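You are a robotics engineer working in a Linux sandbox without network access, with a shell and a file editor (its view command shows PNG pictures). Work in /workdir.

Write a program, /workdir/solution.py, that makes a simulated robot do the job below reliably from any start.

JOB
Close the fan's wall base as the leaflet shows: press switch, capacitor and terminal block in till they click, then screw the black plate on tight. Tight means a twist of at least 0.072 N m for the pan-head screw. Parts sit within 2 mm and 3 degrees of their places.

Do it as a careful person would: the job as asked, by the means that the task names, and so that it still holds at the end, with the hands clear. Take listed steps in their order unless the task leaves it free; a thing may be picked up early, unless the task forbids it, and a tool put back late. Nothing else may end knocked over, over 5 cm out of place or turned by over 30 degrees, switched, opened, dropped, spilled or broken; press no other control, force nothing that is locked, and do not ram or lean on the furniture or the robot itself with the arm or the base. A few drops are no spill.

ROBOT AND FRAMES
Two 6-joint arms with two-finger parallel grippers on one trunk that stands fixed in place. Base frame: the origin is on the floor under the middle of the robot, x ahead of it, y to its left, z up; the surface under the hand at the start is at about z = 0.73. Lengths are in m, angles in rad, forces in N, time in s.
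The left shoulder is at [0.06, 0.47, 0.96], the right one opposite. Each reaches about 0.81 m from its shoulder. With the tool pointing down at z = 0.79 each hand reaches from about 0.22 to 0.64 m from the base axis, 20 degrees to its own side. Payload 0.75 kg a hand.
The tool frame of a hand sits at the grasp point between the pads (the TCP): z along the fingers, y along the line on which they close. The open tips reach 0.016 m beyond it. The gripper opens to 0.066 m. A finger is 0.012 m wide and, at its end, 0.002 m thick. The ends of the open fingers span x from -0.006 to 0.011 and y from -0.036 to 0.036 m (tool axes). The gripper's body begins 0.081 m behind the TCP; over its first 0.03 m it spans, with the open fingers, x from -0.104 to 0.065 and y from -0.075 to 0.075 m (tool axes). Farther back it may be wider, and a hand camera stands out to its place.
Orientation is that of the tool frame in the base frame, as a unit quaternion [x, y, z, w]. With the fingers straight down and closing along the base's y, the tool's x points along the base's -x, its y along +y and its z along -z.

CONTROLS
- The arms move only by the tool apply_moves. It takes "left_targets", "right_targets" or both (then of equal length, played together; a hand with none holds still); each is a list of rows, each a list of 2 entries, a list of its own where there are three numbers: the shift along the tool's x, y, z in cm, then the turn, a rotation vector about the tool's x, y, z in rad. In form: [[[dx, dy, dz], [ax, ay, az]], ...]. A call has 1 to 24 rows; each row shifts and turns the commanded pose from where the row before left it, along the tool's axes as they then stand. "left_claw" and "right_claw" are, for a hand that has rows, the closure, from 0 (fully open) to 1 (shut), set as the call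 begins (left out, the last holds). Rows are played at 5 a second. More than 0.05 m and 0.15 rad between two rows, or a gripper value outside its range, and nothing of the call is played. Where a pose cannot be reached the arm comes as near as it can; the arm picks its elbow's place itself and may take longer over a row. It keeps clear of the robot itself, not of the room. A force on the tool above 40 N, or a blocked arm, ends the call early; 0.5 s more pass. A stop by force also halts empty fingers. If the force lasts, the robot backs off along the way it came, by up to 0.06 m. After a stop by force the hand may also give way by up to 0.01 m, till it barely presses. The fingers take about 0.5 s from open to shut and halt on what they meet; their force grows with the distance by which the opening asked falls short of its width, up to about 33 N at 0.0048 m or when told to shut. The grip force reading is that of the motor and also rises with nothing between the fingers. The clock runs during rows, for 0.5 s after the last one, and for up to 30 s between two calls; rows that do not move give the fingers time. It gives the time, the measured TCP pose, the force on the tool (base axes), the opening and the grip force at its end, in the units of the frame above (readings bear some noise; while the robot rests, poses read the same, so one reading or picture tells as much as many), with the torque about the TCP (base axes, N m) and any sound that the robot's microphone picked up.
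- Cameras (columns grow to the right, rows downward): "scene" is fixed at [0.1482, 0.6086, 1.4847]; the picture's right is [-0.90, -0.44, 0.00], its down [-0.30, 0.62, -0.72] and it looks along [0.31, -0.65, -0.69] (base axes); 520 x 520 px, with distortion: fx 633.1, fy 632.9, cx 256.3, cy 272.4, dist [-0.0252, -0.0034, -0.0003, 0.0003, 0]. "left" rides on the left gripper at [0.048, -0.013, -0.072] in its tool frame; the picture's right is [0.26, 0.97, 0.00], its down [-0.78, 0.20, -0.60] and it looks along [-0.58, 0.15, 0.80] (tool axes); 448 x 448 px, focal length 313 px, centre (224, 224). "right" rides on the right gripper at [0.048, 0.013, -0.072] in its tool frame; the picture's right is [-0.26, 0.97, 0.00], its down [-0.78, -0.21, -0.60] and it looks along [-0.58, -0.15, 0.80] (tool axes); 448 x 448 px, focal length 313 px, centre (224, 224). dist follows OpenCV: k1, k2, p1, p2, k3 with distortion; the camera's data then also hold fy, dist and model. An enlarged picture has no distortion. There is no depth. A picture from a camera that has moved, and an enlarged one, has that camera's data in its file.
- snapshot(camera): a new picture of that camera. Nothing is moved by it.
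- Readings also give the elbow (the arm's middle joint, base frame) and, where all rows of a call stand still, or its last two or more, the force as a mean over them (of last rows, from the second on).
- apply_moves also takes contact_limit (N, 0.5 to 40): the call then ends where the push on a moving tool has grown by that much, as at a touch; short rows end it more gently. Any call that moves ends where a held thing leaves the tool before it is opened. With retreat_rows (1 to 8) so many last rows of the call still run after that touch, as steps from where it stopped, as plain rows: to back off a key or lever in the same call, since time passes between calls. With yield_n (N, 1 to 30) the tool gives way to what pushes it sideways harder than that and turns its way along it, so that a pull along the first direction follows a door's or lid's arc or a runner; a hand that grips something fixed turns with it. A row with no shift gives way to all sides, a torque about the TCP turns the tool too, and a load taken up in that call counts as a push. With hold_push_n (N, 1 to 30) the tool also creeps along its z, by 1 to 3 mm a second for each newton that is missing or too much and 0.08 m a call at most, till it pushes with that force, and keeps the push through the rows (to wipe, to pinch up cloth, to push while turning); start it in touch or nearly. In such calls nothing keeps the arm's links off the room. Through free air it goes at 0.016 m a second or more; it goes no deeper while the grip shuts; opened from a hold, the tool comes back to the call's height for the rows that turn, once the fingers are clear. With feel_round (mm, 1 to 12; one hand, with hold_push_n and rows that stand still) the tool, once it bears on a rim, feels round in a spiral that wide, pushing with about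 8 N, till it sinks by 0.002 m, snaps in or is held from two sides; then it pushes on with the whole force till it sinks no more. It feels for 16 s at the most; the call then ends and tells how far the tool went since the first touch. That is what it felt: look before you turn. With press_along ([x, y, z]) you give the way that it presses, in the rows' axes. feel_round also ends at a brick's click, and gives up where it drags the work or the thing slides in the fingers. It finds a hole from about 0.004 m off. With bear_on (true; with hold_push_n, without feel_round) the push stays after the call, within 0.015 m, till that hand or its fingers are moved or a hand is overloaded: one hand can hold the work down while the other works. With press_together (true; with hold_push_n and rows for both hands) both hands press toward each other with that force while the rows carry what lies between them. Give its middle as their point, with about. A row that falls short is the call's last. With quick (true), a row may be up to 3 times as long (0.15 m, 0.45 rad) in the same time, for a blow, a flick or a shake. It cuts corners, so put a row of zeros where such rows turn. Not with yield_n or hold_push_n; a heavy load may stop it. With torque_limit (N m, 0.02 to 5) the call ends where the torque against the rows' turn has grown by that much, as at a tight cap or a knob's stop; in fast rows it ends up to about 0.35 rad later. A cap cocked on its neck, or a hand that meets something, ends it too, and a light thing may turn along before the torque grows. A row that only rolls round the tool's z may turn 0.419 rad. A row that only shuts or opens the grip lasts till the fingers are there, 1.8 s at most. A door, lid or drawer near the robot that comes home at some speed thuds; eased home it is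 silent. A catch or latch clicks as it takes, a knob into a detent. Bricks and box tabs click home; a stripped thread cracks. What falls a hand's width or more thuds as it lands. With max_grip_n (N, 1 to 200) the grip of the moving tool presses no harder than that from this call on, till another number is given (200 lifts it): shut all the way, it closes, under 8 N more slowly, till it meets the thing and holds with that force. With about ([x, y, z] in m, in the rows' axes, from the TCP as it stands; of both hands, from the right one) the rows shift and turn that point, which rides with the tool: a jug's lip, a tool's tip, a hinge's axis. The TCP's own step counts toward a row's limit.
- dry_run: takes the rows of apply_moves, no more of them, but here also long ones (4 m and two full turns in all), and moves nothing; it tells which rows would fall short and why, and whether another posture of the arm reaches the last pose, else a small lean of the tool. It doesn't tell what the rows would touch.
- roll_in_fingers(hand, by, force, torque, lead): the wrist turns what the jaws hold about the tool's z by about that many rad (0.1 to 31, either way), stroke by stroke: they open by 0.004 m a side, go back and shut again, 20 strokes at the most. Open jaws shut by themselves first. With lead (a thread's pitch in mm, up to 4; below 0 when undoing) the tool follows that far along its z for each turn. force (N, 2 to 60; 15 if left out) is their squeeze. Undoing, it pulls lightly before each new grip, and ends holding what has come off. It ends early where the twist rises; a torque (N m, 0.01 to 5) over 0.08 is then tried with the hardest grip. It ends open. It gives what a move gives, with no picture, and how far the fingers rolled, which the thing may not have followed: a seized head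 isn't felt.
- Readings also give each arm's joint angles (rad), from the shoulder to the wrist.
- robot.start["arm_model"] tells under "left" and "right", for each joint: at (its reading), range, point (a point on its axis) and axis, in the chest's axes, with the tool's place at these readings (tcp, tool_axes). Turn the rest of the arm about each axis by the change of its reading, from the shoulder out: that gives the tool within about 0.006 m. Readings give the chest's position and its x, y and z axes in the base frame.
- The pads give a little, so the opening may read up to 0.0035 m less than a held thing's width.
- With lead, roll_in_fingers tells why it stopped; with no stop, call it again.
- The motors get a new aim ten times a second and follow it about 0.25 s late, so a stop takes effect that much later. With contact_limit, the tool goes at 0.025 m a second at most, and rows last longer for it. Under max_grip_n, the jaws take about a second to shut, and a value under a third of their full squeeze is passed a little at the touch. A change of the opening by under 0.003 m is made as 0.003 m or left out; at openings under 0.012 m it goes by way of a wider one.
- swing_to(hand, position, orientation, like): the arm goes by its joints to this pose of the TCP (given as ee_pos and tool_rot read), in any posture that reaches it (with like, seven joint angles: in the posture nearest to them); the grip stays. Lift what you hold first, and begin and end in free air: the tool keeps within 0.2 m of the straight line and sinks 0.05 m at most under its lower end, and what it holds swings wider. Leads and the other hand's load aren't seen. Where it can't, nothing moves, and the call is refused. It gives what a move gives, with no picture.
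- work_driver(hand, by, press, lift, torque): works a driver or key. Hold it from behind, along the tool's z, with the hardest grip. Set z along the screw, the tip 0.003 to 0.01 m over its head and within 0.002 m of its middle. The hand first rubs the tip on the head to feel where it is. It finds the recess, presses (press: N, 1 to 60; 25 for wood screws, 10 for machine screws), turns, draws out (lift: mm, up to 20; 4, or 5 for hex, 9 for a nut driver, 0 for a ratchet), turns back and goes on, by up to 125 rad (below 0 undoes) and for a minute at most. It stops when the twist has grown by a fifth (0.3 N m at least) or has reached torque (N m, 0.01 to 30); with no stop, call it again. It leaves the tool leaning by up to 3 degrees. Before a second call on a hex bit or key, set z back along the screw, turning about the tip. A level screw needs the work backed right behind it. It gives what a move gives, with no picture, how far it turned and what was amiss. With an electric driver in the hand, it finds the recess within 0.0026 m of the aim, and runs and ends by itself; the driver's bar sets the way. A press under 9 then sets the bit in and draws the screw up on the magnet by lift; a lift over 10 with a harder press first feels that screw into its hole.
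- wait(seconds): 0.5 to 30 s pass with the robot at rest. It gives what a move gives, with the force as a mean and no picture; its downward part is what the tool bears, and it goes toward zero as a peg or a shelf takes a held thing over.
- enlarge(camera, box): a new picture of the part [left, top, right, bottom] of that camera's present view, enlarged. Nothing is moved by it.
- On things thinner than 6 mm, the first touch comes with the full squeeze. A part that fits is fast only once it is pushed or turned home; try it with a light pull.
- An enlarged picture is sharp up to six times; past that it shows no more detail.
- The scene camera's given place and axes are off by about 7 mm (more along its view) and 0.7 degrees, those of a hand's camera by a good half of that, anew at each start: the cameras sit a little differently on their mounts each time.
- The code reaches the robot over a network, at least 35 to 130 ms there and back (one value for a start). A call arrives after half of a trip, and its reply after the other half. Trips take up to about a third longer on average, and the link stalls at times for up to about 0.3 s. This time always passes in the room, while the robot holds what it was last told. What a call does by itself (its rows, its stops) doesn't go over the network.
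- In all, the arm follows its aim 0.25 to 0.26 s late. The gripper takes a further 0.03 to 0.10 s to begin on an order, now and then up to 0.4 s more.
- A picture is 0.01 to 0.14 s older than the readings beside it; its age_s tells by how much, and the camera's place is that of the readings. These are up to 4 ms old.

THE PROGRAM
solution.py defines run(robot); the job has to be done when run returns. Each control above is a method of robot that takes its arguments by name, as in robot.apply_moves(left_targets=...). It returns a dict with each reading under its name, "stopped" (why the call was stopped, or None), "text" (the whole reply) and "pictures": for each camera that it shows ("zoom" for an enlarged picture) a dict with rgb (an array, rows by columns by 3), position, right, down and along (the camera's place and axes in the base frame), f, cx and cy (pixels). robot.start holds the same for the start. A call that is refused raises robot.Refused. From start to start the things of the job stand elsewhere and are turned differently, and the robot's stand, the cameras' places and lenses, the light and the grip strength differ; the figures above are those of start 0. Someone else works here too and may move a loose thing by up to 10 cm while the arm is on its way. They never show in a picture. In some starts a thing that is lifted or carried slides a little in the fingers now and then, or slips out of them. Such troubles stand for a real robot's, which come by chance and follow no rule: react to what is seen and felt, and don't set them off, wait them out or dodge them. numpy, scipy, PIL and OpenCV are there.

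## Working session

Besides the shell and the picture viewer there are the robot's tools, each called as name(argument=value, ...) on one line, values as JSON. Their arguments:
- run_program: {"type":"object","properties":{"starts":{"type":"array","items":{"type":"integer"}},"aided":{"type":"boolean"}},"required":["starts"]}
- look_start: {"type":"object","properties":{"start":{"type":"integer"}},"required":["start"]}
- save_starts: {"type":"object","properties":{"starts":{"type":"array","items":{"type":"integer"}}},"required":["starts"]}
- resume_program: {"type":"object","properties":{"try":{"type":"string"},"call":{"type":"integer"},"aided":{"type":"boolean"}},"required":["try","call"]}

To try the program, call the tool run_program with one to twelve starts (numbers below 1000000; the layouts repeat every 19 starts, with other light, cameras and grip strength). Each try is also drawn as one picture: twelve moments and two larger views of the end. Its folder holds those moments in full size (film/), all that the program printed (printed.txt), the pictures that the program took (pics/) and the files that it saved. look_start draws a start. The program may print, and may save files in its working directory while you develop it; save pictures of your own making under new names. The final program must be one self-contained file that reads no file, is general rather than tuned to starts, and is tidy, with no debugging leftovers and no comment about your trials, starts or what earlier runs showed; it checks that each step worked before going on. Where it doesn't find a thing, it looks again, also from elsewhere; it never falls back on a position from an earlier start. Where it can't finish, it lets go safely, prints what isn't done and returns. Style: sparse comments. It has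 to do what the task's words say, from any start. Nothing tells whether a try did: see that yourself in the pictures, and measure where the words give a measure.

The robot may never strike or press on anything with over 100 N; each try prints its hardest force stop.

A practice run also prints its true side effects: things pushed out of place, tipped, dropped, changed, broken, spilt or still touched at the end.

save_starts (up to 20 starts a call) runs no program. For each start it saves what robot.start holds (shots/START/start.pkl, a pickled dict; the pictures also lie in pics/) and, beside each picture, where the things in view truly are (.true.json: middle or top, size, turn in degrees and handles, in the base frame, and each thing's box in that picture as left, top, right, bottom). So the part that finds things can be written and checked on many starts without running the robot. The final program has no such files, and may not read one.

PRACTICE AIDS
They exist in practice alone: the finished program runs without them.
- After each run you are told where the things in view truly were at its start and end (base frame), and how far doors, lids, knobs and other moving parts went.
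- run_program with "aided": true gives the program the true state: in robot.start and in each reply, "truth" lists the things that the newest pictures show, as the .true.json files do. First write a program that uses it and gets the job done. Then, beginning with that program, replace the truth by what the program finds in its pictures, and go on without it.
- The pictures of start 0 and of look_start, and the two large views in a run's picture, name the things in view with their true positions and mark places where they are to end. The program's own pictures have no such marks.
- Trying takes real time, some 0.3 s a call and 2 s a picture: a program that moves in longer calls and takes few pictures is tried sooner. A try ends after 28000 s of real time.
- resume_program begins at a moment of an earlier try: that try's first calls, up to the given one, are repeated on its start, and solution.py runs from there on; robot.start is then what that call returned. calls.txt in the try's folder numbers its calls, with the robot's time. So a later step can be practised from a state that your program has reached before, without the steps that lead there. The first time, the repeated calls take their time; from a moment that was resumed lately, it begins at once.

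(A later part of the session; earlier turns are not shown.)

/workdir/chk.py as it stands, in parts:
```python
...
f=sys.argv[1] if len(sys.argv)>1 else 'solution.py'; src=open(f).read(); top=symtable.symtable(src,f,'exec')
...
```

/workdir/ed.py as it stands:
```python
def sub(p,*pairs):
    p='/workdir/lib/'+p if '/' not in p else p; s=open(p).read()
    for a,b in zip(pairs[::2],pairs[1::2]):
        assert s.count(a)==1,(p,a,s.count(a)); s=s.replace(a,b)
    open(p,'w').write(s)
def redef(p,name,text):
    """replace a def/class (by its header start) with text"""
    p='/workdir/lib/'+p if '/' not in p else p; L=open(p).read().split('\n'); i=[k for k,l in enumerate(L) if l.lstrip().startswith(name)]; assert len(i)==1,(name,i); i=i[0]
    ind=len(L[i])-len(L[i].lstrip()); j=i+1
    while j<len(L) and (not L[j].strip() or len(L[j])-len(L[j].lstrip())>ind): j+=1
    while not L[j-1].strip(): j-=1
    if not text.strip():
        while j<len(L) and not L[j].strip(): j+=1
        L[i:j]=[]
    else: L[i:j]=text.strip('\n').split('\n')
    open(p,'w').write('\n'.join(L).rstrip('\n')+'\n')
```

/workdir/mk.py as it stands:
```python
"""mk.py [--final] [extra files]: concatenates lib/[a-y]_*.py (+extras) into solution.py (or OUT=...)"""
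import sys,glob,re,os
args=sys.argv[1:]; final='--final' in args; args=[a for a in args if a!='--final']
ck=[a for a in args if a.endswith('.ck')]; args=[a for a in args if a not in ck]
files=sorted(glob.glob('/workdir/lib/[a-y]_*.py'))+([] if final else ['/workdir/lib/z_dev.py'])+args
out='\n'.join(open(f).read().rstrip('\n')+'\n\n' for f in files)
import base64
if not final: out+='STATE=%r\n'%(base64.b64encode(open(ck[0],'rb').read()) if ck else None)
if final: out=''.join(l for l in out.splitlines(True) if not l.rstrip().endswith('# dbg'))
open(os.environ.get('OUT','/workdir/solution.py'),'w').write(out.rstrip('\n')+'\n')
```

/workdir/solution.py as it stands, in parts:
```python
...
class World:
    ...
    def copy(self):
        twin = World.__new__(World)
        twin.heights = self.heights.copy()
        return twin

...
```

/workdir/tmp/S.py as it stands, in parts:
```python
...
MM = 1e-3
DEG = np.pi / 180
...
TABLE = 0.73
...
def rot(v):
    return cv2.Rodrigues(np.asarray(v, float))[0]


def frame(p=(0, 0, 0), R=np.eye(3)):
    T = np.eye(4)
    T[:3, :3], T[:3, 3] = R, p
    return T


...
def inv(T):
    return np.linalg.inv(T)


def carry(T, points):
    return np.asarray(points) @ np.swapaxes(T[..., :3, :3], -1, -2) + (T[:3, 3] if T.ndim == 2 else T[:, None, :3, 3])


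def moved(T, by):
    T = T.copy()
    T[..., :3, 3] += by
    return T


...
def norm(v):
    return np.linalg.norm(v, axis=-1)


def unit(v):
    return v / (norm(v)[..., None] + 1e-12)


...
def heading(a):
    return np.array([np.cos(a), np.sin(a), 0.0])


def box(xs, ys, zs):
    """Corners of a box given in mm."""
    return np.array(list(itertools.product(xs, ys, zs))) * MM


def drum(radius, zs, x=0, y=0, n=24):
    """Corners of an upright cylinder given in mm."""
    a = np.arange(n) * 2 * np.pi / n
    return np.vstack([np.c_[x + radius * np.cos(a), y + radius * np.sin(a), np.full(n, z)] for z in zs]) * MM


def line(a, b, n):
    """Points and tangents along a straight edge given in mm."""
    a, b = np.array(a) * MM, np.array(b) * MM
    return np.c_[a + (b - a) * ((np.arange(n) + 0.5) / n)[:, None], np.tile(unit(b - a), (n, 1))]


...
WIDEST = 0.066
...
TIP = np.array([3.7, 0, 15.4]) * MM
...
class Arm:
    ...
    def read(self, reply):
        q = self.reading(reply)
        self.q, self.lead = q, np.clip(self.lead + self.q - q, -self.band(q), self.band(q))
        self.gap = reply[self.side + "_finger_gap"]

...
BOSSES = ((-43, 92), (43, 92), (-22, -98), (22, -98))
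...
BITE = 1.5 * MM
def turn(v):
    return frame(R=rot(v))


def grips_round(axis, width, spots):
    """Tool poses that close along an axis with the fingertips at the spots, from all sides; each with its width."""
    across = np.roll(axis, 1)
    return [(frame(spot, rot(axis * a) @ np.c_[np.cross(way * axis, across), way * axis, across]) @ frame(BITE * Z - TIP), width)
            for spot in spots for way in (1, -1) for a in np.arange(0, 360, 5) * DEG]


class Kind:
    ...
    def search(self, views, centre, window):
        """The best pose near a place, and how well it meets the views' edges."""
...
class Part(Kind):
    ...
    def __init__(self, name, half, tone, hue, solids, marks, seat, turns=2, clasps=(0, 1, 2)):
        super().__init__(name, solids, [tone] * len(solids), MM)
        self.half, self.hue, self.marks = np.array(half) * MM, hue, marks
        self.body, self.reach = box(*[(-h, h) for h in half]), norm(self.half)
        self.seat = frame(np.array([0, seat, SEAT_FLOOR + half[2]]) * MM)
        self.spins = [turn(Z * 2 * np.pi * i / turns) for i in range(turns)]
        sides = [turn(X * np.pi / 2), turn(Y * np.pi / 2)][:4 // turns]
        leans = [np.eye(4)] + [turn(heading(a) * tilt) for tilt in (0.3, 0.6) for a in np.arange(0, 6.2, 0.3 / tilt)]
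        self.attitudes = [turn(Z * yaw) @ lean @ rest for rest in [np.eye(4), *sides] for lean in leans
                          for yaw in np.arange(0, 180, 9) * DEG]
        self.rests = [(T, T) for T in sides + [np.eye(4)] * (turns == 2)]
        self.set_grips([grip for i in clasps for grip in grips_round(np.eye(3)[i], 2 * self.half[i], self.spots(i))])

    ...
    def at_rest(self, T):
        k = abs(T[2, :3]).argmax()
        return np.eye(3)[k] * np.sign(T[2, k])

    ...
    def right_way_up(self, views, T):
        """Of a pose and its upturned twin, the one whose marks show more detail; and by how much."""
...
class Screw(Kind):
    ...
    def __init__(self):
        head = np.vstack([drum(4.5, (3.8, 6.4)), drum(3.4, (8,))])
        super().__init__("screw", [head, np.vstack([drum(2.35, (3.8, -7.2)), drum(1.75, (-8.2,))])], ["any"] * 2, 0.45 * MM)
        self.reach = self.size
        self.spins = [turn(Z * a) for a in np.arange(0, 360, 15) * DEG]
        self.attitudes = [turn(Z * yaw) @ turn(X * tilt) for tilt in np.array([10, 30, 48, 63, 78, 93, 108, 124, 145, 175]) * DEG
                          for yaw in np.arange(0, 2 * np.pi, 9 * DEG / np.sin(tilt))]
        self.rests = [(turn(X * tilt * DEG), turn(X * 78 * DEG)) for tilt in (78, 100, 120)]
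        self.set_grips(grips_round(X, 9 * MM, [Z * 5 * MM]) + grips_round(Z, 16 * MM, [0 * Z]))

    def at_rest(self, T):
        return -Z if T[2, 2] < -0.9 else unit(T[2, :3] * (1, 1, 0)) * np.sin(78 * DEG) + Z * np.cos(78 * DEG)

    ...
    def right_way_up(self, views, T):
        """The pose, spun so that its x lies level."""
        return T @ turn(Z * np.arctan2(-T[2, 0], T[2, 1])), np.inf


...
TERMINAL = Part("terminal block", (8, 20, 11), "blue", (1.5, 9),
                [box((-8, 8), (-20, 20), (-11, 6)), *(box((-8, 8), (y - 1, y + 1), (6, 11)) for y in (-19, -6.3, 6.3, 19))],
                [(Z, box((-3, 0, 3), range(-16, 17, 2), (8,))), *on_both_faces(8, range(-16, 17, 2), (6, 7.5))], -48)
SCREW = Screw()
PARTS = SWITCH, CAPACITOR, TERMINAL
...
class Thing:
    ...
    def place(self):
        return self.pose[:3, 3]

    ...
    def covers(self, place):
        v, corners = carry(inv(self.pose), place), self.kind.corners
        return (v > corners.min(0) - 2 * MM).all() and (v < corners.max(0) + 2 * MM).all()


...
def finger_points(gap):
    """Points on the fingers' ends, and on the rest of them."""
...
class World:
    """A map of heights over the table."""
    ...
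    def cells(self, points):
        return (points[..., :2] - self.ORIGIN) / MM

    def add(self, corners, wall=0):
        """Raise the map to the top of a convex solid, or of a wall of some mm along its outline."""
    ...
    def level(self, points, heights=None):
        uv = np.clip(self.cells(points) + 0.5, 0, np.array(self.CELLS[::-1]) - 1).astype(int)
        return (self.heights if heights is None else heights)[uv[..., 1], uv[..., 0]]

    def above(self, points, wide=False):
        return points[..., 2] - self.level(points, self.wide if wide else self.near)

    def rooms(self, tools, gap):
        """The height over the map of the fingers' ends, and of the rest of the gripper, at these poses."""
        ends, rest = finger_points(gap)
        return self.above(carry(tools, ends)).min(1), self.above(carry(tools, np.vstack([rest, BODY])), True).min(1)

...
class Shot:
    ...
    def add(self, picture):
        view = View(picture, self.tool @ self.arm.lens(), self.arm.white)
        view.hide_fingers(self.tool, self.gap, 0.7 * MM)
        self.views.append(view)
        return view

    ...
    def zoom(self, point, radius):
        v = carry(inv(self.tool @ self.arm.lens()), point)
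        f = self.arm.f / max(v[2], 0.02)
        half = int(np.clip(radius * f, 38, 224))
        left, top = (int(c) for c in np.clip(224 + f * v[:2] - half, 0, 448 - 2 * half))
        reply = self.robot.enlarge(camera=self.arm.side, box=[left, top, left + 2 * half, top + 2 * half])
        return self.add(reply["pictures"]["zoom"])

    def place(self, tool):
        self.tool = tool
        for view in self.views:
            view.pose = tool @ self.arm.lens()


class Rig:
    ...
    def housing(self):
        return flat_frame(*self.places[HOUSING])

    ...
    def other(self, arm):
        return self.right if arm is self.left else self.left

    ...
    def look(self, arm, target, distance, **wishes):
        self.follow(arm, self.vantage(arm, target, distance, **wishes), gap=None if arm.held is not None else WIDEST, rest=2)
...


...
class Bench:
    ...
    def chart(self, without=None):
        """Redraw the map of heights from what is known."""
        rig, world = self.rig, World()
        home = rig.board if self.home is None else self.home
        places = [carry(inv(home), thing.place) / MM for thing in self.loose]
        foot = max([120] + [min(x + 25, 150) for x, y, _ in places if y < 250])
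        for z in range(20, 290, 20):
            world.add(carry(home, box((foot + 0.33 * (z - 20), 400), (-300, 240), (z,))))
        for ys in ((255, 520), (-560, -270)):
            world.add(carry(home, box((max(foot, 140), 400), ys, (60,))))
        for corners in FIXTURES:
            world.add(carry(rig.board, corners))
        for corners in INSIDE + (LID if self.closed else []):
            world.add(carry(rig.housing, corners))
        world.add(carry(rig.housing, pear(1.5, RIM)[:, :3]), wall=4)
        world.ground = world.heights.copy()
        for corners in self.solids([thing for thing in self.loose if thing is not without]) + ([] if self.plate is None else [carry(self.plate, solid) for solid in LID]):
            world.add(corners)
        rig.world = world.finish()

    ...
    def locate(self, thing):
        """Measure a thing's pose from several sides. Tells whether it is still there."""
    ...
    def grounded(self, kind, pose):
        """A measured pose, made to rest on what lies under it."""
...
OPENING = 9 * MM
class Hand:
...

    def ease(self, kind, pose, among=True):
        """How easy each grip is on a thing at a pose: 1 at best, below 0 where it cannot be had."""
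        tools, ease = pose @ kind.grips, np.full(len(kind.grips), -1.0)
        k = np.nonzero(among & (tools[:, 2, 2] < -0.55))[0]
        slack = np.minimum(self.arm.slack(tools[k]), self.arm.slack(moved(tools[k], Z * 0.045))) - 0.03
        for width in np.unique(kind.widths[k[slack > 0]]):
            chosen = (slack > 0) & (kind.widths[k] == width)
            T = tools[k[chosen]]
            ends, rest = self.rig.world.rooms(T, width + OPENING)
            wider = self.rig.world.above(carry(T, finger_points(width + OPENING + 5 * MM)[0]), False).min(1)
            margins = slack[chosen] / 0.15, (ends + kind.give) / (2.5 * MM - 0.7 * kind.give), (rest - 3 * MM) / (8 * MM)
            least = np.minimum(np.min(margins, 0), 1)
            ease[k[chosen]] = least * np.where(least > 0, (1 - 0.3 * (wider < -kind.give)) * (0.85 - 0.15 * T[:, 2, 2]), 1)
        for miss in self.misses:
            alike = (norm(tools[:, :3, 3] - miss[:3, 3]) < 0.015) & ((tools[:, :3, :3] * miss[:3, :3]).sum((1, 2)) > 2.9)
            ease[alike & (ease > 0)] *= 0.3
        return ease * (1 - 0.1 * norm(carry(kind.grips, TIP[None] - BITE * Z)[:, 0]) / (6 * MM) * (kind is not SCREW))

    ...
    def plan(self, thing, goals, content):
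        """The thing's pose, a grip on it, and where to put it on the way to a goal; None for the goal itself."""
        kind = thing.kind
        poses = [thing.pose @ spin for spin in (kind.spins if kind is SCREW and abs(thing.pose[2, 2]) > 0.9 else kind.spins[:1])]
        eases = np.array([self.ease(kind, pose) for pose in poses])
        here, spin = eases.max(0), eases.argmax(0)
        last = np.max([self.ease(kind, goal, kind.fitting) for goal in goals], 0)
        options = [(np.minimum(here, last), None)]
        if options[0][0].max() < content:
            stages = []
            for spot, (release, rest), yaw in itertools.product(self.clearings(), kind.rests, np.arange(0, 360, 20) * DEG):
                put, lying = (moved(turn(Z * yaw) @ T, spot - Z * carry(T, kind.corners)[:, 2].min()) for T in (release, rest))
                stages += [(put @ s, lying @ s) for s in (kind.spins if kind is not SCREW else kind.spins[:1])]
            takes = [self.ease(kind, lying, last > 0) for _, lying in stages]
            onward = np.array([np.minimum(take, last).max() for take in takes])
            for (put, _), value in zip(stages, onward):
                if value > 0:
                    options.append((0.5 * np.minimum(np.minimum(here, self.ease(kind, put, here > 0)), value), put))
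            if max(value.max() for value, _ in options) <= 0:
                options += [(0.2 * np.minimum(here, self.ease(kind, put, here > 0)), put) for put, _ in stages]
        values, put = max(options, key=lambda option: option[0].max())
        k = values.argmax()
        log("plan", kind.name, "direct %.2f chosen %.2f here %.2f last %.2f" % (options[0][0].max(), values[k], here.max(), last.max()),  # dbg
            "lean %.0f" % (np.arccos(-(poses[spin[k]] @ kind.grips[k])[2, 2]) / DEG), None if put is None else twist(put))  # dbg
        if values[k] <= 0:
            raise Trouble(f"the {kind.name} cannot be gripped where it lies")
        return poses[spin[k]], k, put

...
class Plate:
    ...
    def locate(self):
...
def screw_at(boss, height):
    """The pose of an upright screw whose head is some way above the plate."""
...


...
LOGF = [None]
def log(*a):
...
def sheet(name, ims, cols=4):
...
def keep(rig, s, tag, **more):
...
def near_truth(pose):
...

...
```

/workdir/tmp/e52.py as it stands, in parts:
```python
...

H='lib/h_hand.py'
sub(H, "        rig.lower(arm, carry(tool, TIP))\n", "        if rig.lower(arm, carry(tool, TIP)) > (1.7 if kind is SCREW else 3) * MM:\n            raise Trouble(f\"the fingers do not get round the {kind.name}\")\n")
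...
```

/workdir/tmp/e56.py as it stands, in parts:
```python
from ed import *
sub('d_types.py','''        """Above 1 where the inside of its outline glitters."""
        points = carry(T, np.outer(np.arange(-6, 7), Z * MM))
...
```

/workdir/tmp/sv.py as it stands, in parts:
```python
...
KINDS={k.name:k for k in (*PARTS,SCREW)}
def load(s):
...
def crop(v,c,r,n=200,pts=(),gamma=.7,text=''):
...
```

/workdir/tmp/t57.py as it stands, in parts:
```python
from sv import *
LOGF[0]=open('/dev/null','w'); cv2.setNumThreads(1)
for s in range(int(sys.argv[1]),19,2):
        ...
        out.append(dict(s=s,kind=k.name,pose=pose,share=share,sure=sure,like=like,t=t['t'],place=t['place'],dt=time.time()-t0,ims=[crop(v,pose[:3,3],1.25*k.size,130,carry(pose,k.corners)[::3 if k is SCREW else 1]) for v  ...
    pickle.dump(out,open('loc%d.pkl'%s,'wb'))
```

View /workdir/tmp/out.png

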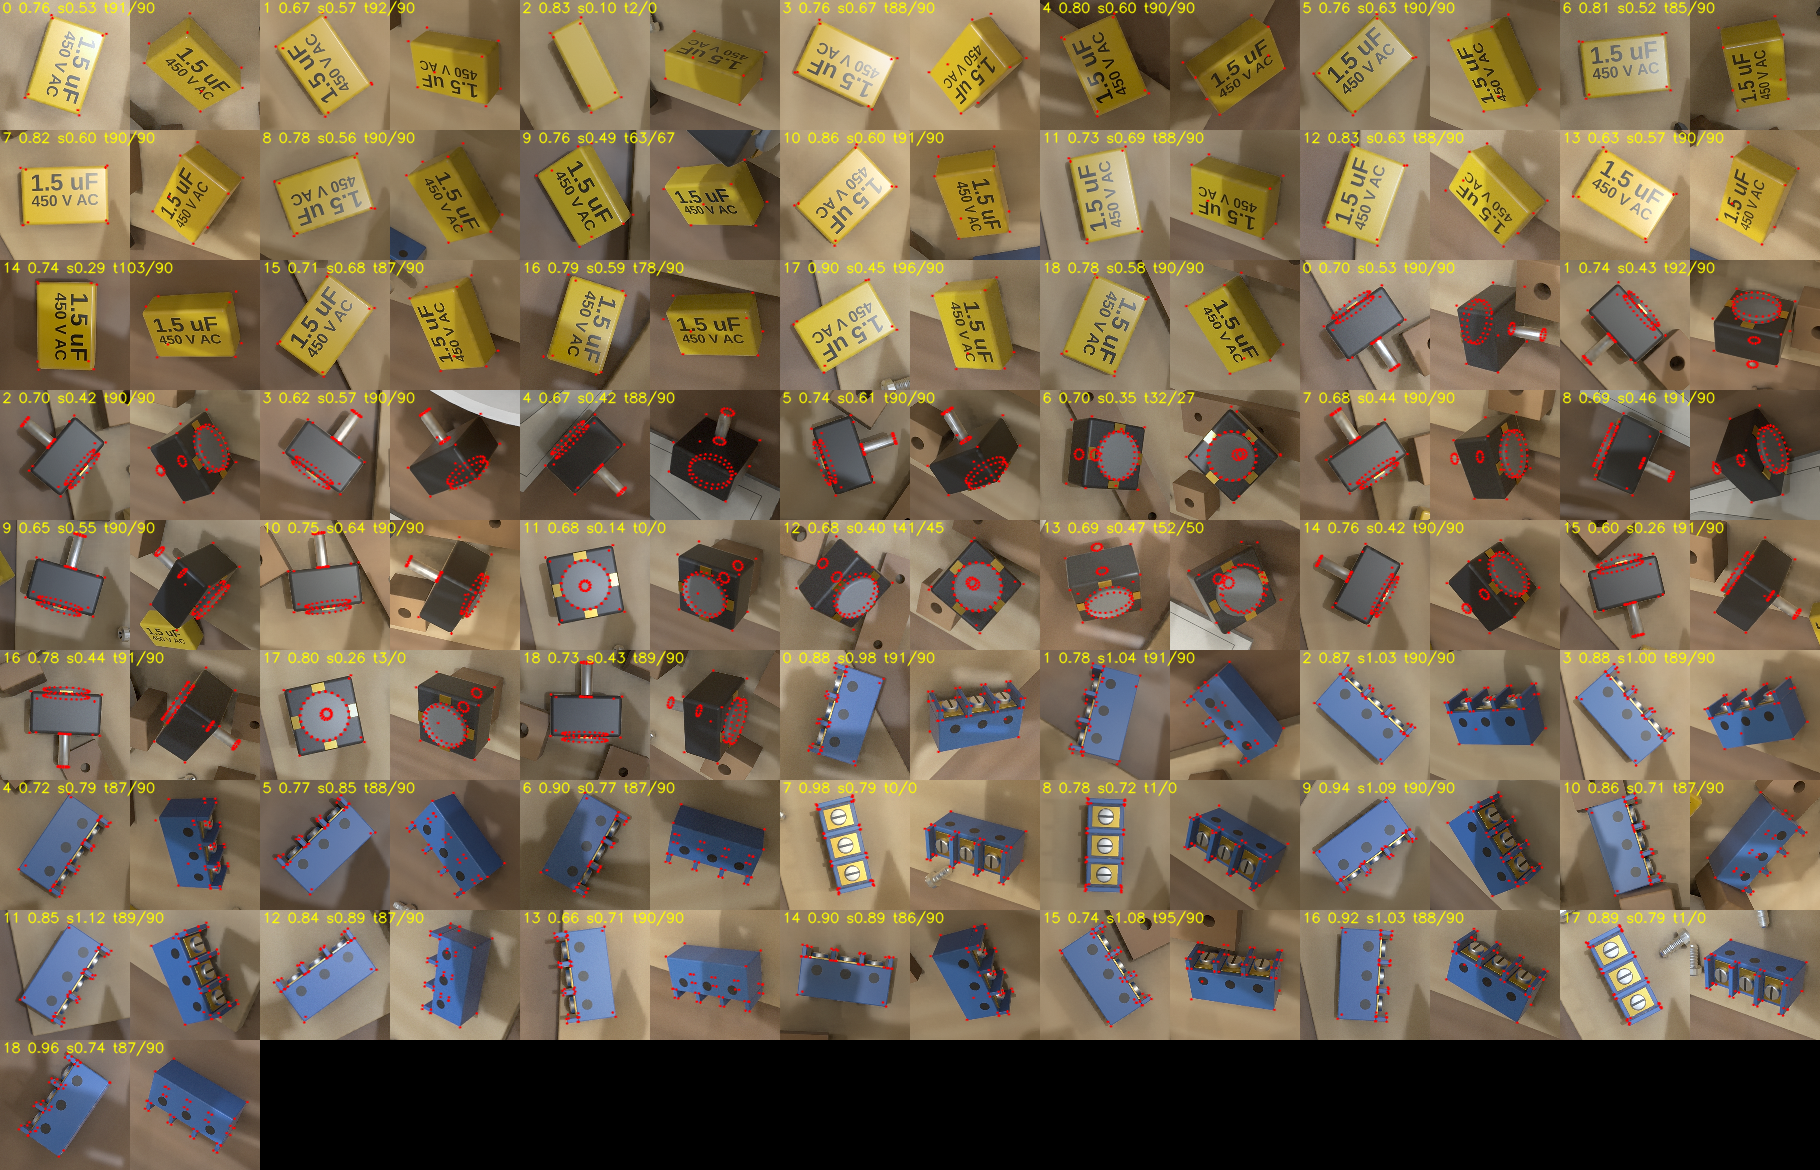

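```bash
cd /workdir && cat > tmp/e57.py <<'E'
from ed import *
redef('g_bench.py','def locate(','''    def locate(self, thing):
        """Measure a thing's pose from several sides. Tells whether it is still there."""
        rig, kind, pose, views, sights = self.rig, thing.kind, thing.pose, [], []
        self.chart(thing)
        for i in range(5):
            side = (Z, (-0.7, 0.4, 1), (-0.4, -0.7, 1), 0.6 * Z + pose[:3, 0], 0.6 * Z - pose[:3, 0])[i]
            shot = rig.look(rig.left, thing.place, 0.16, side=side, avoid=sights)
            views.append(shot.zoom(thing.place, 1.3 * kind.size + 0.01))
            keep(rig, shot, "close", kind=kind.name, pose=thing.pose)  # dbg
            sights.append(unit(thing.place - views[-1].pose[:3, 3]))
            if i >= 2:
                pose, share = kind.search(views, thing.place, (0.01, 0.01, 0.012))
                sure, likeness = kind.right_way_up(views, pose)[1], np.median([kind.likeness(view, pose) for view in views])
                log("locate", kind.name, pose[:3, 3] * 1000, pose[:3, 2], "share %.2f likeness %.2f sure %.2f" % (share, likeness, sure), near_truth(pose))  # dbg
                if share < 0.4 or likeness < 0.7:
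                    break
                if share > 0.55 and sure > 0.25 or i == 4:
                    thing.pose = self.grounded(kind, pose)
                    self.loose = [other for other in self.loose if other is thing or not thing.covers(other.place)]
                    self.chart(thing)
                    return True
        self.loose.remove(thing)
        self.refuted.append(thing)
        return False
''')
redef('g_bench.py','def grounded(','''    def grounded(self, kind, pose):
        """A measured pose, made to rest on what lies under it."""
        world, tilt = self.rig.world, np.cross(kind.at_rest(pose), pose[2, :3])
        around = carry(pose, kind.corners)[:, None] + drum(3, (0,), n=4)
        if norm(tilt) < (22 if np.ptp(world.level(around)) < MM else 6) * DEG:
            pose = pose @ turn(tilt)
        corners = carry(pose, kind.corners)
        gaps = corners[:, 2] - world.level(corners)
        gaps = gaps[abs(gaps) < 4 * MM]
        log("grounded", norm(tilt) / DEG, gaps.min() / MM if len(gaps) else None)  # dbg
        return moved(pose, -Z * gaps.min()) if len(gaps) else pose
''')
E
PYTHONPATH=. python tmp/e57.py && OUT=tmp/S.py python mk.py && python chk.py tmp/S.py && cd tmp && cat > t59.py <<'E'
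from sv import *
import io
cv2.setNumThreads(1)
for s in range(int(sys.argv[1]),19,2):
    job,shots,things=load(s); rig,bench,hand=job.rig,job.bench,job.hand; rig.places=shots[-1]['places']
    L=[d for d in pickle.load(open('loc%d.pkl'%s,'rb')) if d['share']>.4]
    bench.loose=[Thing(KINDS[d['kind']],d['pose']) for d in L]; msg=[]
    for kind in (*PARTS,SCREW):
        for n,th in enumerate([t for t in bench.loose if t.kind is kind]):
            LOGF[0]=f=io.StringIO(); bench.chart(th); th.pose=bench.grounded(kind,th.pose)
            goals=[rig.housing@screw_at(BOSSES[n],6*MM)@sp for sp in SCREW.spins] if kind is SCREW else [moved(rig.housing@kind.seat@sp,Z*3*MM) for sp in kind.spins]
            t0=time.time()
            try: pose,k,put=hand.plan(th,goals,.5); e=''
            except Trouble: e='FAIL'
            w=f.getvalue().split('\n')[1].split('direct')[1].split()
            msg.append('%s%s d%s c%s h%s l%s %s°'%(kind.name[:3],e,w[0],w[2],w[4],w[6],w[8])+(' @%s'%(th.place*1000).astype(int) if float(w[2])<.2 else ''))
            bench.loose.remove(th)
            if kind is not SCREW: bench.fitted.append(Thing(kind,kind.seat))
        if kind is TERMINAL: bench.closed=True; bench.plate=None
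    print(s,' | '.join(msg).replace('0.','.').replace('1.00','1'),flush=True)
E
time (OMP_NUM_THREADS=1 python t59.py 0 & OMP_NUM_THREADS=1 python t59.py 1; wait)
```

```text
1 swi d-.90 c.23 h.47 l1 0° | cap d-.90 c.47 h1 l1 40° | ter d-.90 c.25 h1 l1 50° | scr d-1 c.48 h.99 l1 32° | scr d-1 c.08 h.17 l1 17° @[564 181 733] | scr d-.13 c.48 h1 l.99 12° | scr d.96 c.96 h1 l.99 33°
0 swi d-.90 c.24 h1 l1 25° | cap d.35 c.35 h1 l1 45° | ter d.40 c.48 h1 l1 45° | scr d-.84 c.48 h1 l1 17° | scr d.96 c.96 h1 l1 38° | scr d-1 c.48 h1 l1 37° | scr d.26 c.48 h1 l.99 7°
3 swiFAIL d-.90 c-.18 h-.90 l1 170° @[536  84 746] | cap d.82 c.82 h1 l1 45° | ter d.13 c.48 h1 l1 45° | scr d-1 c.47 h.94 l1 12° | scr d-1 c.48 h1 l1 27° | scr d.96 c.96 h1 l.99 38° | scr d.14 c.48 h1 l.99 2°
2 swi d-.18 c.24 h1 l1 0° | cap d1 c1 h1 l1 0° | ter d-.12 c.45 h1 l1 35° | scr d.09 c.48 h1 l1 3° | scr d.30 c.48 h1 l1 37° | scr d.96 c.96 h1 l.99 33° | scr d.96 c.96 h1 l.99 38°
5 swi d.78 c.78 h.93 l1 50° | cap d.49 c.49 h1 l1 40° | ter d-.90 c.44 h1 l1 35° | scr d.69 c.69 h1 l1 38° | scrFAIL d-1 c-.20 h-.29 l1 168° @[625 275 733] | scr d.96 c.96 h1 l1 33°
4 swiFAIL d-.90 c-.18 h-.90 l1 170° @[569  19 746] | cap d.24 c.47 h1 l1 45° | ter d-.89 c.44 h1 l1 35° | scr d.65 c.65 h1 l1 43° | scr d-1 c.48 h1 l1 7° | scr d.98 c.98 h1 l1 30° | scr d.96 c.96 h1 l.99 33°
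7 swi d-.21 c.24 h.94 l1 30° | cap d.81 c.81 h1 l1 45° | ter d1 c1 h1 l1 5° | scr d.96 c.96 h1 l1 38° | scr d-1 c.48 h1 l1 12° | scr d.95 c.95 h1 l1 28° | scr d.96 c.96 h1 l.99 33°
9 swi d.49 c.49 h1 l1 45° | cap d.97 c.97 h1 l1 38° | ter d-.90 c.43 h1 l1 45° | scr d-.89 c.48 h1 l1 37° | scr d-1 c.48 h1 l1 20° | scr d.96 c.96 h1 l.99 33° | scr d.96 c.96 h1 l.99 38°
6 swi d.92 c.92 h1 l1 7° | cap d-.90 c.41 h1 l1 45° | ter d.40 c.48 h1 l1 45° | scr d-1 c.48 h1 l1 32° | scr d-1 c.14 h.29 l1 15° @[560 121 733] | scr d-1 c.35 h.70 l1 22° | scr d-1 c.48 h1 l.99 13°
11 swi d1 c1 h1 l1 0° | cap d-.90 c.43 h1 l1 45° | ter d.51 c.51 h1 l1 55° | scr d.96 c.96 h1 l1 38° | scr d.03 c.48 h1 l1 12° | scr d.69 c.69 h1 l1 23°
8 swiFAIL d-.90 c-.18 h-.90 l1 10° @[577  89 746] | cap d-.90 c.47 h1 l1 40° | ter d1 c1 h1 l1 5° | scr d-1 c.30 h.59 l1 14° | scrFAIL d-1 c-.20 h-1 l1 168° @[571 138 733] | scr d-1 c.34 h.67 l1 42° | scr d-1 c.48 h1 l.99 8°
13 swi d.37 c.37 h.65 l1 13° | cap d.82 c.82 h1 l1 45° | ter d-.90 c.44 h1 l1 45° | scr d.59 c.59 h1 l1 43° | scr d-1 c.48 h1 l1 7° | scr d.23 c.48 h1 l.99 13° | scr d.12 c.35 h.70 l.99 13°
10 swi d.49 c.49 h.99 l1 45° | cap d.35 c.47 h1 l1 45° | ter d-.90 c.44 h1 l1 45° | scr d-1 c.48 h1 l1 27° | scr d.32 c.48 h1 l1 12° | scr d.96 c.96 h1 l1 38° | scr d.96 c.96 h1 l.99 38°
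15 swi d-.83 c.24 h1 l1 35° | cap d.06 c.42 h1 l1 35° | ter d-.17 c.25 h1 l1 15° | scr d.26 c.48 h1 l1 22° | scr d-1 c.48 h1 l1 28° | scr d-1 c.48 h.98 l1 27° | scrFAIL d-1 c-.20 h-1 l.99 168° @[396 211 742]
17 swi d1 c1 h1 l1 0° | cap d.06 c.43 h1 l1 44° | ter d1 c1 h1 l1 5° | scr d.95 c.95 h1 l1 28° | scr d-1 c.48 h1 l1 32° | scrFAIL d-1 c-.20 h-.44 l1 168° @[616 184 733] | scr d.58 c.58 h1 l.99 38°
12 swi d.92 c.92 h1 l1 12° | cap d-.90 c.47 h1 l1 40° | ter d-.62 c.41 h1 l1 45° | scr d-1 c.48 h1 l1 9° | scrFAIL d-1 c-.20 h-1 l1 168° @[622  64 733] | scr d.96 c.96 h1 l.99 38° | scr d-1 c.48 h1 l.99 12°
14 swi d-.56 c.24 h1 l1 0° | cap d-.90 c.37 h1 l1 10° | ter d.51 c.51 h1 l1 55° | scr d-1 c.48 h1 l1 37° | scr d.95 c.95 h.99 l1 28° | scr d-1 c.48 h1 l1 2°
16 swi d-.90 c.24 h1 l1 0° | cap d-.90 c.37 h1 l1 0° | ter d-.90 c.44 h1 l1 40° | scr d.95 c.95 h1 l1 28° | scr d-1 c.48 h.99 l1 12° | scr d.96 c.96 h1 l.99 33° | scr d.95 c.95 h1 l.99 28°
18 swi d-.75 c.12 h.48 l1 0° @[443 203 755] | cap d-.70 c.47 h1 l1 40° | ter d-.90 c.20 h.82 l1 25° | scr d-1 c.35 h.70 l1 12° | scr d.96 c.96 h1 l1 33° | scrFAIL d-1 c-.20 h-.18 l1 90° @[565  30 738] | scr d-1 c.27 h.54 l.99 14°
real	0m36.389s
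user	1m2.929s
sys	0m0.428s
```

```bash
cd /workdir/tmp && cat > t60.py <<'E'
from sv import *
LOGF[0]=open('/dev/null','w'); ims=[]
for s,xy in [(3,(536,84)),(4,(569,19)),(8,(577,89)),(5,(625,275)),(8,(571,138)),(15,(396,211)),(17,(616,184)),(12,(622,64)),(18,(565,30)),(1,(564,181)),(6,(560,121)),(18,(443,203))]:
    job,shots,things=load(s); rig,bench,hand=job.rig,job.bench,job.hand; rig.places=shots[-1]['places']; arm=rig.left
    L=[d for d in pickle.load(open('loc%d.pkl'%s,'rb')) if d['share']>.4]
    bench.loose=[Thing(KINDS[d['kind']],d['pose']) for d in L]
    th=min(bench.loose,key=lambda t:norm(t.place[:2]*1000-xy)); kind=th.kind
    if kind is SCREW: bench.loose=[t for t in bench.loose if t.kind is SCREW]
    bench.chart(th); th.pose=bench.grounded(kind,th.pose)
    def best():
        poses=[th.pose@sp for sp in (kind.spins if kind is SCREW and abs(th.pose[2,2])>.9 else kind.spins[:1])]
        return max(hand.ease(kind,p).max() for p in poses)
    a=best(); h=rig.world.heights.copy()
    rig.places=rig.places.copy(); rig.places[:,1]+=bench.home[1,3]-rig.places[1,1]; keep_l=bench.loose; bench.loose=[th]; bench.chart(th); b=best()
    rig.world=World(); c=best()
    print(s,kind.name,xy,'dist %.3f'%norm((th.place-arm.shoulder)[:2]),'now %.2f  before y-drag %.2f  bare %.2f'%(a,b,c),'axis',th.pose[:3,2])
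    u,v=rig.world.cells(th.place).astype(int); im=cv2.cvtColor(np.clip((h[v-160:v+160,u-160:u+160]-TABLE)**.5*600,0,255).astype(np.uint8),cv2.COLOR_GRAY2RGB)
    for p in carry(th.pose,kind.corners): cv2.circle(im,tuple((rig.world.cells(p)-(u-160,v-160)).astype(int).tolist()),1,(255,0,0))
    d=unit((arm.shoulder-th.place)[:2]); cv2.line(im,(160,160),tuple((160+d*100).astype(int).tolist()),(0,255,0)); im=im[::-1].copy(); cv2.putText(im,str(s),(5,15),0,.6,(255,255,0),2); ims.append(im)
    t=min(things,key=lambda t:norm(t['place']-th.place)); ims.append(crop(t['views'][1],th.place,.04,320))
sheet('out.png',ims,6)
E
python t60.py
```

```text
3 switch (536, 84) dist 0.613 now -0.90  before y-drag -0.90  bare -0.90 axis [ 0.6  0.8 -0. ]
4 switch (569, 19) dist 0.680 now -0.90  before y-drag 0.03  bare 0.09 axis [1.   0.01 0.  ]
8 switch (577, 89) dist 0.643 now -0.90  before y-drag -0.90  bare 0.71 axis [-0.1  1.  -0. ]
5 screw (625, 275) dist 0.599 now -0.29  before y-drag -0.29  bare 0.99 axis [-0.29  0.93  0.21]
8 screw (571, 138) dist 0.610 now -1.00  before y-drag -1.00  bare 0.34 axis [-0.54 -0.81  0.21]
15 screw (396, 211) dist 0.424 now -1.00  before y-drag 1.00  bare 1.00 axis [-0.59  0.78  0.21]
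17 screw (616, 184) dist 0.625 now -0.44  before y-drag -0.44  bare 0.13 axis [0.49 0.85 0.21]
12 screw (622, 64) dist 0.694 now -1.00  before y-drag -1.00  bare -1.00 axis [-0.72 -0.66  0.21]
18 screw (565, 30) dist 0.670 now -0.18  before y-drag 0.85  bare 0.85 axis [-0. -0. -1.]
1 screw (564, 181) dist 0.581 now 0.17  before y-drag 0.17  bare 1.00 axis [ 0.22 -0.95  0.21]
6 screw (560, 121) dist 0.610 now 0.29  before y-drag 0.29  bare 0.99 axis [ 0.58 -0.79  0.21]
18 switch (443, 203) dist 0.467 now 0.48  before y-drag 1.00  bare 1.00 axis [-0.24  0.97  0.  ]
```

View /workdir/tmp/out.png

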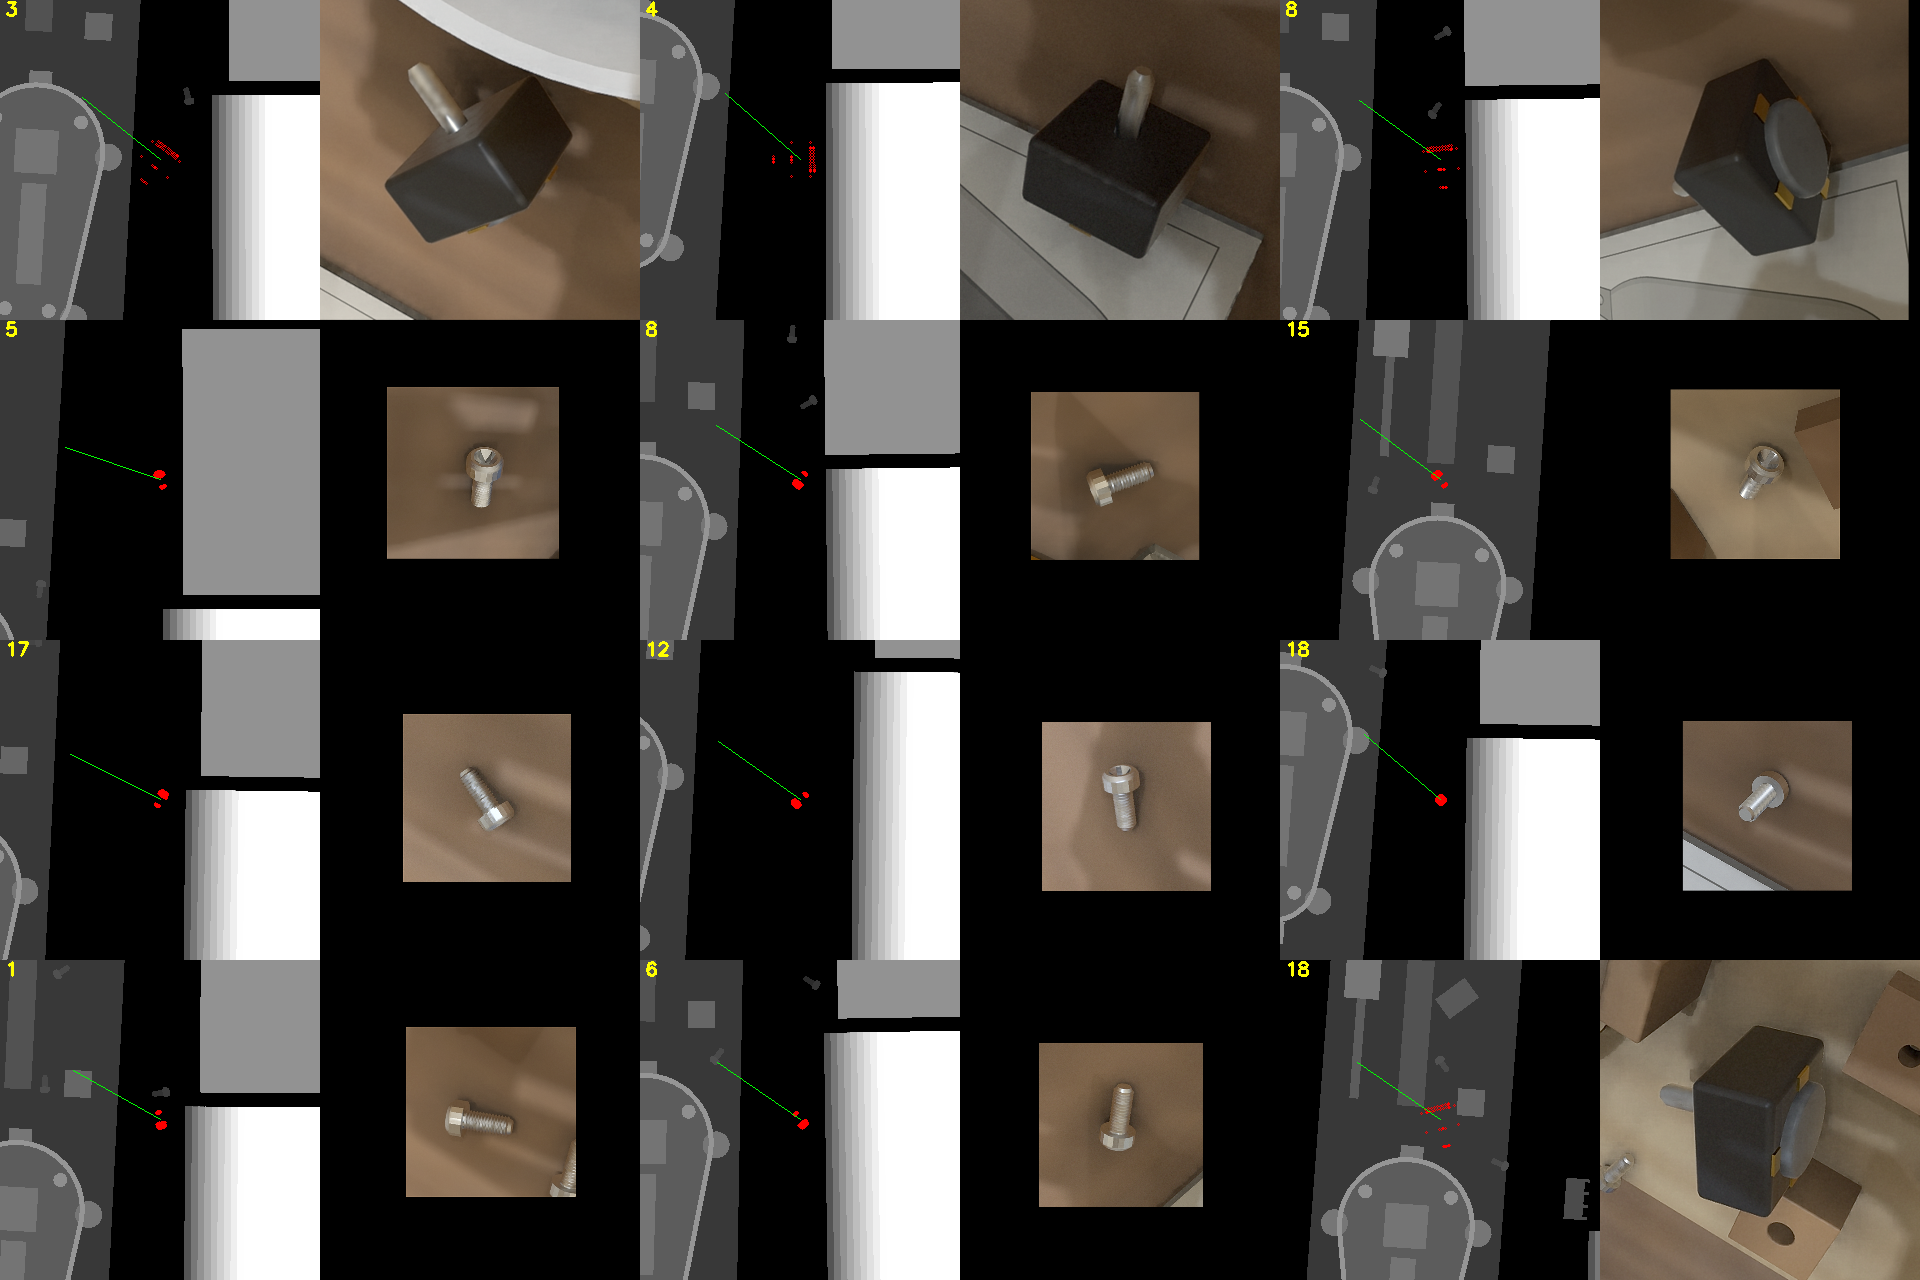

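```bash
cd /workdir && cat > tmp/e58.py <<'E'
from ed import *
redef('d_types.py','def grips_round(','''def grips_round(axis, across, width, spots):
    """Tool poses that close along an axis with the fingertips at the spots, from all sides; each with its width."""
    return [(frame(spot, rot(axis * a) @ np.c_[np.cross(way * axis, across), way * axis, across]) @ frame(BITE * Z - TIP), width)
            for spot in spots for way in (1, -1) for a in np.arange(0, 360, 5) * DEG]
''')
sub('d_types.py','''grips_round(np.eye(3)[i], 2 * self.half[i], self.spots(i))''','''grips_round(*np.eye(3)[[i, i - 2]], 2 * self.half[i], self.spots(i))''',
'''grips_round(X, 9 * MM, [Z * 5 * MM]) + grips_round(Z, 16 * MM, [0 * Z])''','''grips_round(X, Y, 9 * MM, [Z * 5 * MM])''')
redef('h_hand.py','def ease(','''    def ease(self, tools, widths, give, among=True):
        """How easy these grips are, if the fingers may stay higher by some give: 1 at best, below 0 where one cannot be had."""
        ease = np.full(len(tools), -1.0)
        k = np.nonzero(among & (tools[:, 2, 2] < -0.55))[0]
        slack = np.minimum(self.arm.slack(tools[k]), self.arm.slack(moved(tools[k], Z * 0.045))) - 0.03
        for width in np.unique(widths[k[slack > 0]]):
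            chosen = (slack > 0) & (widths[k] == width)
            T = tools[k[chosen]]
            ends, rest = self.rig.world.rooms(T, width + OPENING)
            wider = self.rig.world.above(carry(T, finger_points(width + OPENING + 5 * MM)[0]), False).min(1)
            margins = slack[chosen] / 0.15, (ends + give) / (2.5 * MM - 0.7 * give), (rest - 3 * MM) / (8 * MM)
            least = np.minimum(np.min(margins, 0), 1)
            ease[k[chosen]] = least * np.where(least > 0, (1 - 0.3 * (wider < -give)) * (0.85 - 0.15 * T[:, 2, 2]), 1)
        for miss in self.misses:
            alike = (norm(tools[:, :3, 3] - miss[:3, 3]) < 0.015) & ((tools[:, :3, :3] * miss[:3, :3]).sum((1, 2)) > 2.9)
            ease[alike & (ease > 0)] *= 0.3
        return ease

    def ease_at(self, kind, pose, among=True):
        """The ease of each of a kind's own grips on a thing at a pose."""
        off_centre = norm(carry(kind.grips, TIP[None] - BITE * Z)[:, 0]) * (kind is not SCREW)
        return self.ease(pose @ kind.grips, kind.widths, kind.give, among) * (1 - off_centre / 0.06)

    def pinch(self, thing):
        """A rough grip from whatever side is free, good enough to move a thing elsewhere; its width and its ease."""
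        corners = carry(thing.pose, thing.kind.corners) - thing.place
        height = max(corners[:, 2].max() - 8 * MM, -MM)
        corners, grips = corners[corners[:, 2] > height - 5 * MM], []
        for a in np.arange(0, 180, 10) * DEG:
            span, aside = corners @ heading(a), 0.3 * thing.kind.reach * heading(a + np.pi / 2)
            middle = thing.place + heading(a) * (span.max() + span.min()) / 2 + Z * height
            grips += grips_round(heading(a), Z, np.ptp(span), [middle, middle + aside, middle - aside])
        tools, widths = (np.array(column) for column in zip(*grips))
        ease = self.ease(tools, widths, thing.kind.give, widths < WIDEST - OPENING)
        k = np.argmax(ease * widths.min() / widths * np.tile(np.repeat([1, 0.7, 0.7], 144), 18))
        return inv(thing.pose) @ tools[k], widths[k], ease[k]
''')
s=open('lib/h_hand.py').read().replace('self.ease(kind,','self.ease_at(kind,'); open('lib/h_hand.py','w').write(s)
sub('g_bench.py','''        for ys in ((255, 520), (-560, -270)):
            world.add(carry(home, box((max(foot, 140), 400), ys, (60,))))
''','''        for ys, (x, z) in itertools.product(((290, 540), (-560, -270)), ((0, 20), (15, 45), (35, 65))):
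            world.add(carry(home, box((max(foot, 140) + x, 400), ys, (z,))))
''')
E
PYTHONPATH=. python tmp/e58.py && OUT=tmp/S.py python mk.py && python chk.py tmp/S.py && cd tmp && cat > t61.py <<'E'
from sv import *
LOGF[0]=open('/dev/null','w'); ims=[]
for s,xy in [(3,(536,84)),(4,(569,19)),(8,(577,89)),(5,(625,275)),(8,(571,138)),(15,(396,211)),(17,(616,184)),(12,(622,64)),(18,(565,30)),(1,(564,181)),(6,(560,121)),(18,(443,203))]:
    job,shots,things=load(s); rig,bench,hand=job.rig,job.bench,job.hand; rig.places=shots[-1]['places']; arm=rig.left
    L=[d for d in pickle.load(open('loc%d.pkl'%s,'rb')) if d['share']>.4]
    bench.loose=[Thing(KINDS[d['kind']],d['pose']) for d in L]
    th=min(bench.loose,key=lambda t:norm(t.place[:2]*1000-xy)); kind=th.kind
    if kind is SCREW: bench.loose=[t for t in bench.loose if t.kind is SCREW]
    bench.chart(th); th.pose=bench.grounded(kind,th.pose)
    def best():
        g,w,e=hand.pinch(th); return '%.2f w%.0f lean %.0f'%(e,w/MM,np.degrees(np.arccos(-(th.pose@g)[2,2])))
    a=best()
    rig.places=rig.places.copy(); rig.places[:,1]+=bench.home[1,3]-rig.places[1,1]; bench.loose=[th]; bench.chart(th); b=best()
    rig.world=World(); c=best()
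    print(s,kind.name,xy,'dist %.3f'%norm((th.place-arm.shoulder)[:2]),'now',a,'| before y-drag',b,'| bare',c)
E
time python t61.py
```

```text
3 switch (536, 84) dist 0.613 now 0.99 w24 lean 15 | before y-drag 0.99 w24 lean 15 | bare 0.99 w24 lean 15
4 switch (569, 19) dist 0.680 now 0.95 w34 lean 40 | before y-drag 0.96 w34 lean 40 | bare 0.96 w34 lean 40
8 switch (577, 89) dist 0.643 now 0.98 w25 lean 30 | before y-drag 0.98 w25 lean 30 | bare 0.98 w25 lean 30
5 screw (625, 275) dist 0.599 now 0.99 w9 lean 20 | before y-drag 0.99 w9 lean 20 | bare 0.99 w9 lean 15
8 screw (571, 138) dist 0.610 now 0.99 w16 lean 15 | before y-drag 0.95 w14 lean 25 | bare 0.95 w14 lean 25
15 screw (396, 211) dist 0.424 now 1.00 w10 lean nan | before y-drag 1.00 w9 lean 5 | bare 1.00 w9 lean nan
17 screw (616, 184) dist 0.625 now 0.93 w14 lean 30 | before y-drag 0.93 w14 lean 30 | bare 0.93 w14 lean 30
12 screw (622, 64) dist 0.694 now 0.44 w17 lean 40 | before y-drag 0.44 w17 lean 40 | bare 0.44 w17 lean 40
18 screw (565, 30) dist 0.670 now 0.29 w9 lean 30 | before y-drag 0.97 w9 lean 35 | bare 0.97 w9 lean 35
1 screw (564, 181) dist 0.581 now 0.93 w9 lean 30 | before y-drag 0.93 w9 lean 30 | bare 1.00 w9 lean 5
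6 screw (560, 121) dist 0.610 now 0.99 w9 lean 25 | before y-drag 0.99 w9 lean 25 | bare 0.99 w9 lean 15
18 switch (443, 203) dist 0.467 now 1.00 w24 lean 0 | before y-drag 1.00 w24 lean 0 | bare 1.00 w24 lean 0/workdir/tmp/t61.py:11: RuntimeWarning: invalid value encountered in arccos
  g,w,e=hand.pinch(th); return '%.2f w%.0f lean %.0f'%(e,w/MM,np.degrees(np.arccos(-(th.pose@g)[2,2])))

real	0m15.296s
user	0m15.146s
sys	0m0.204s
```

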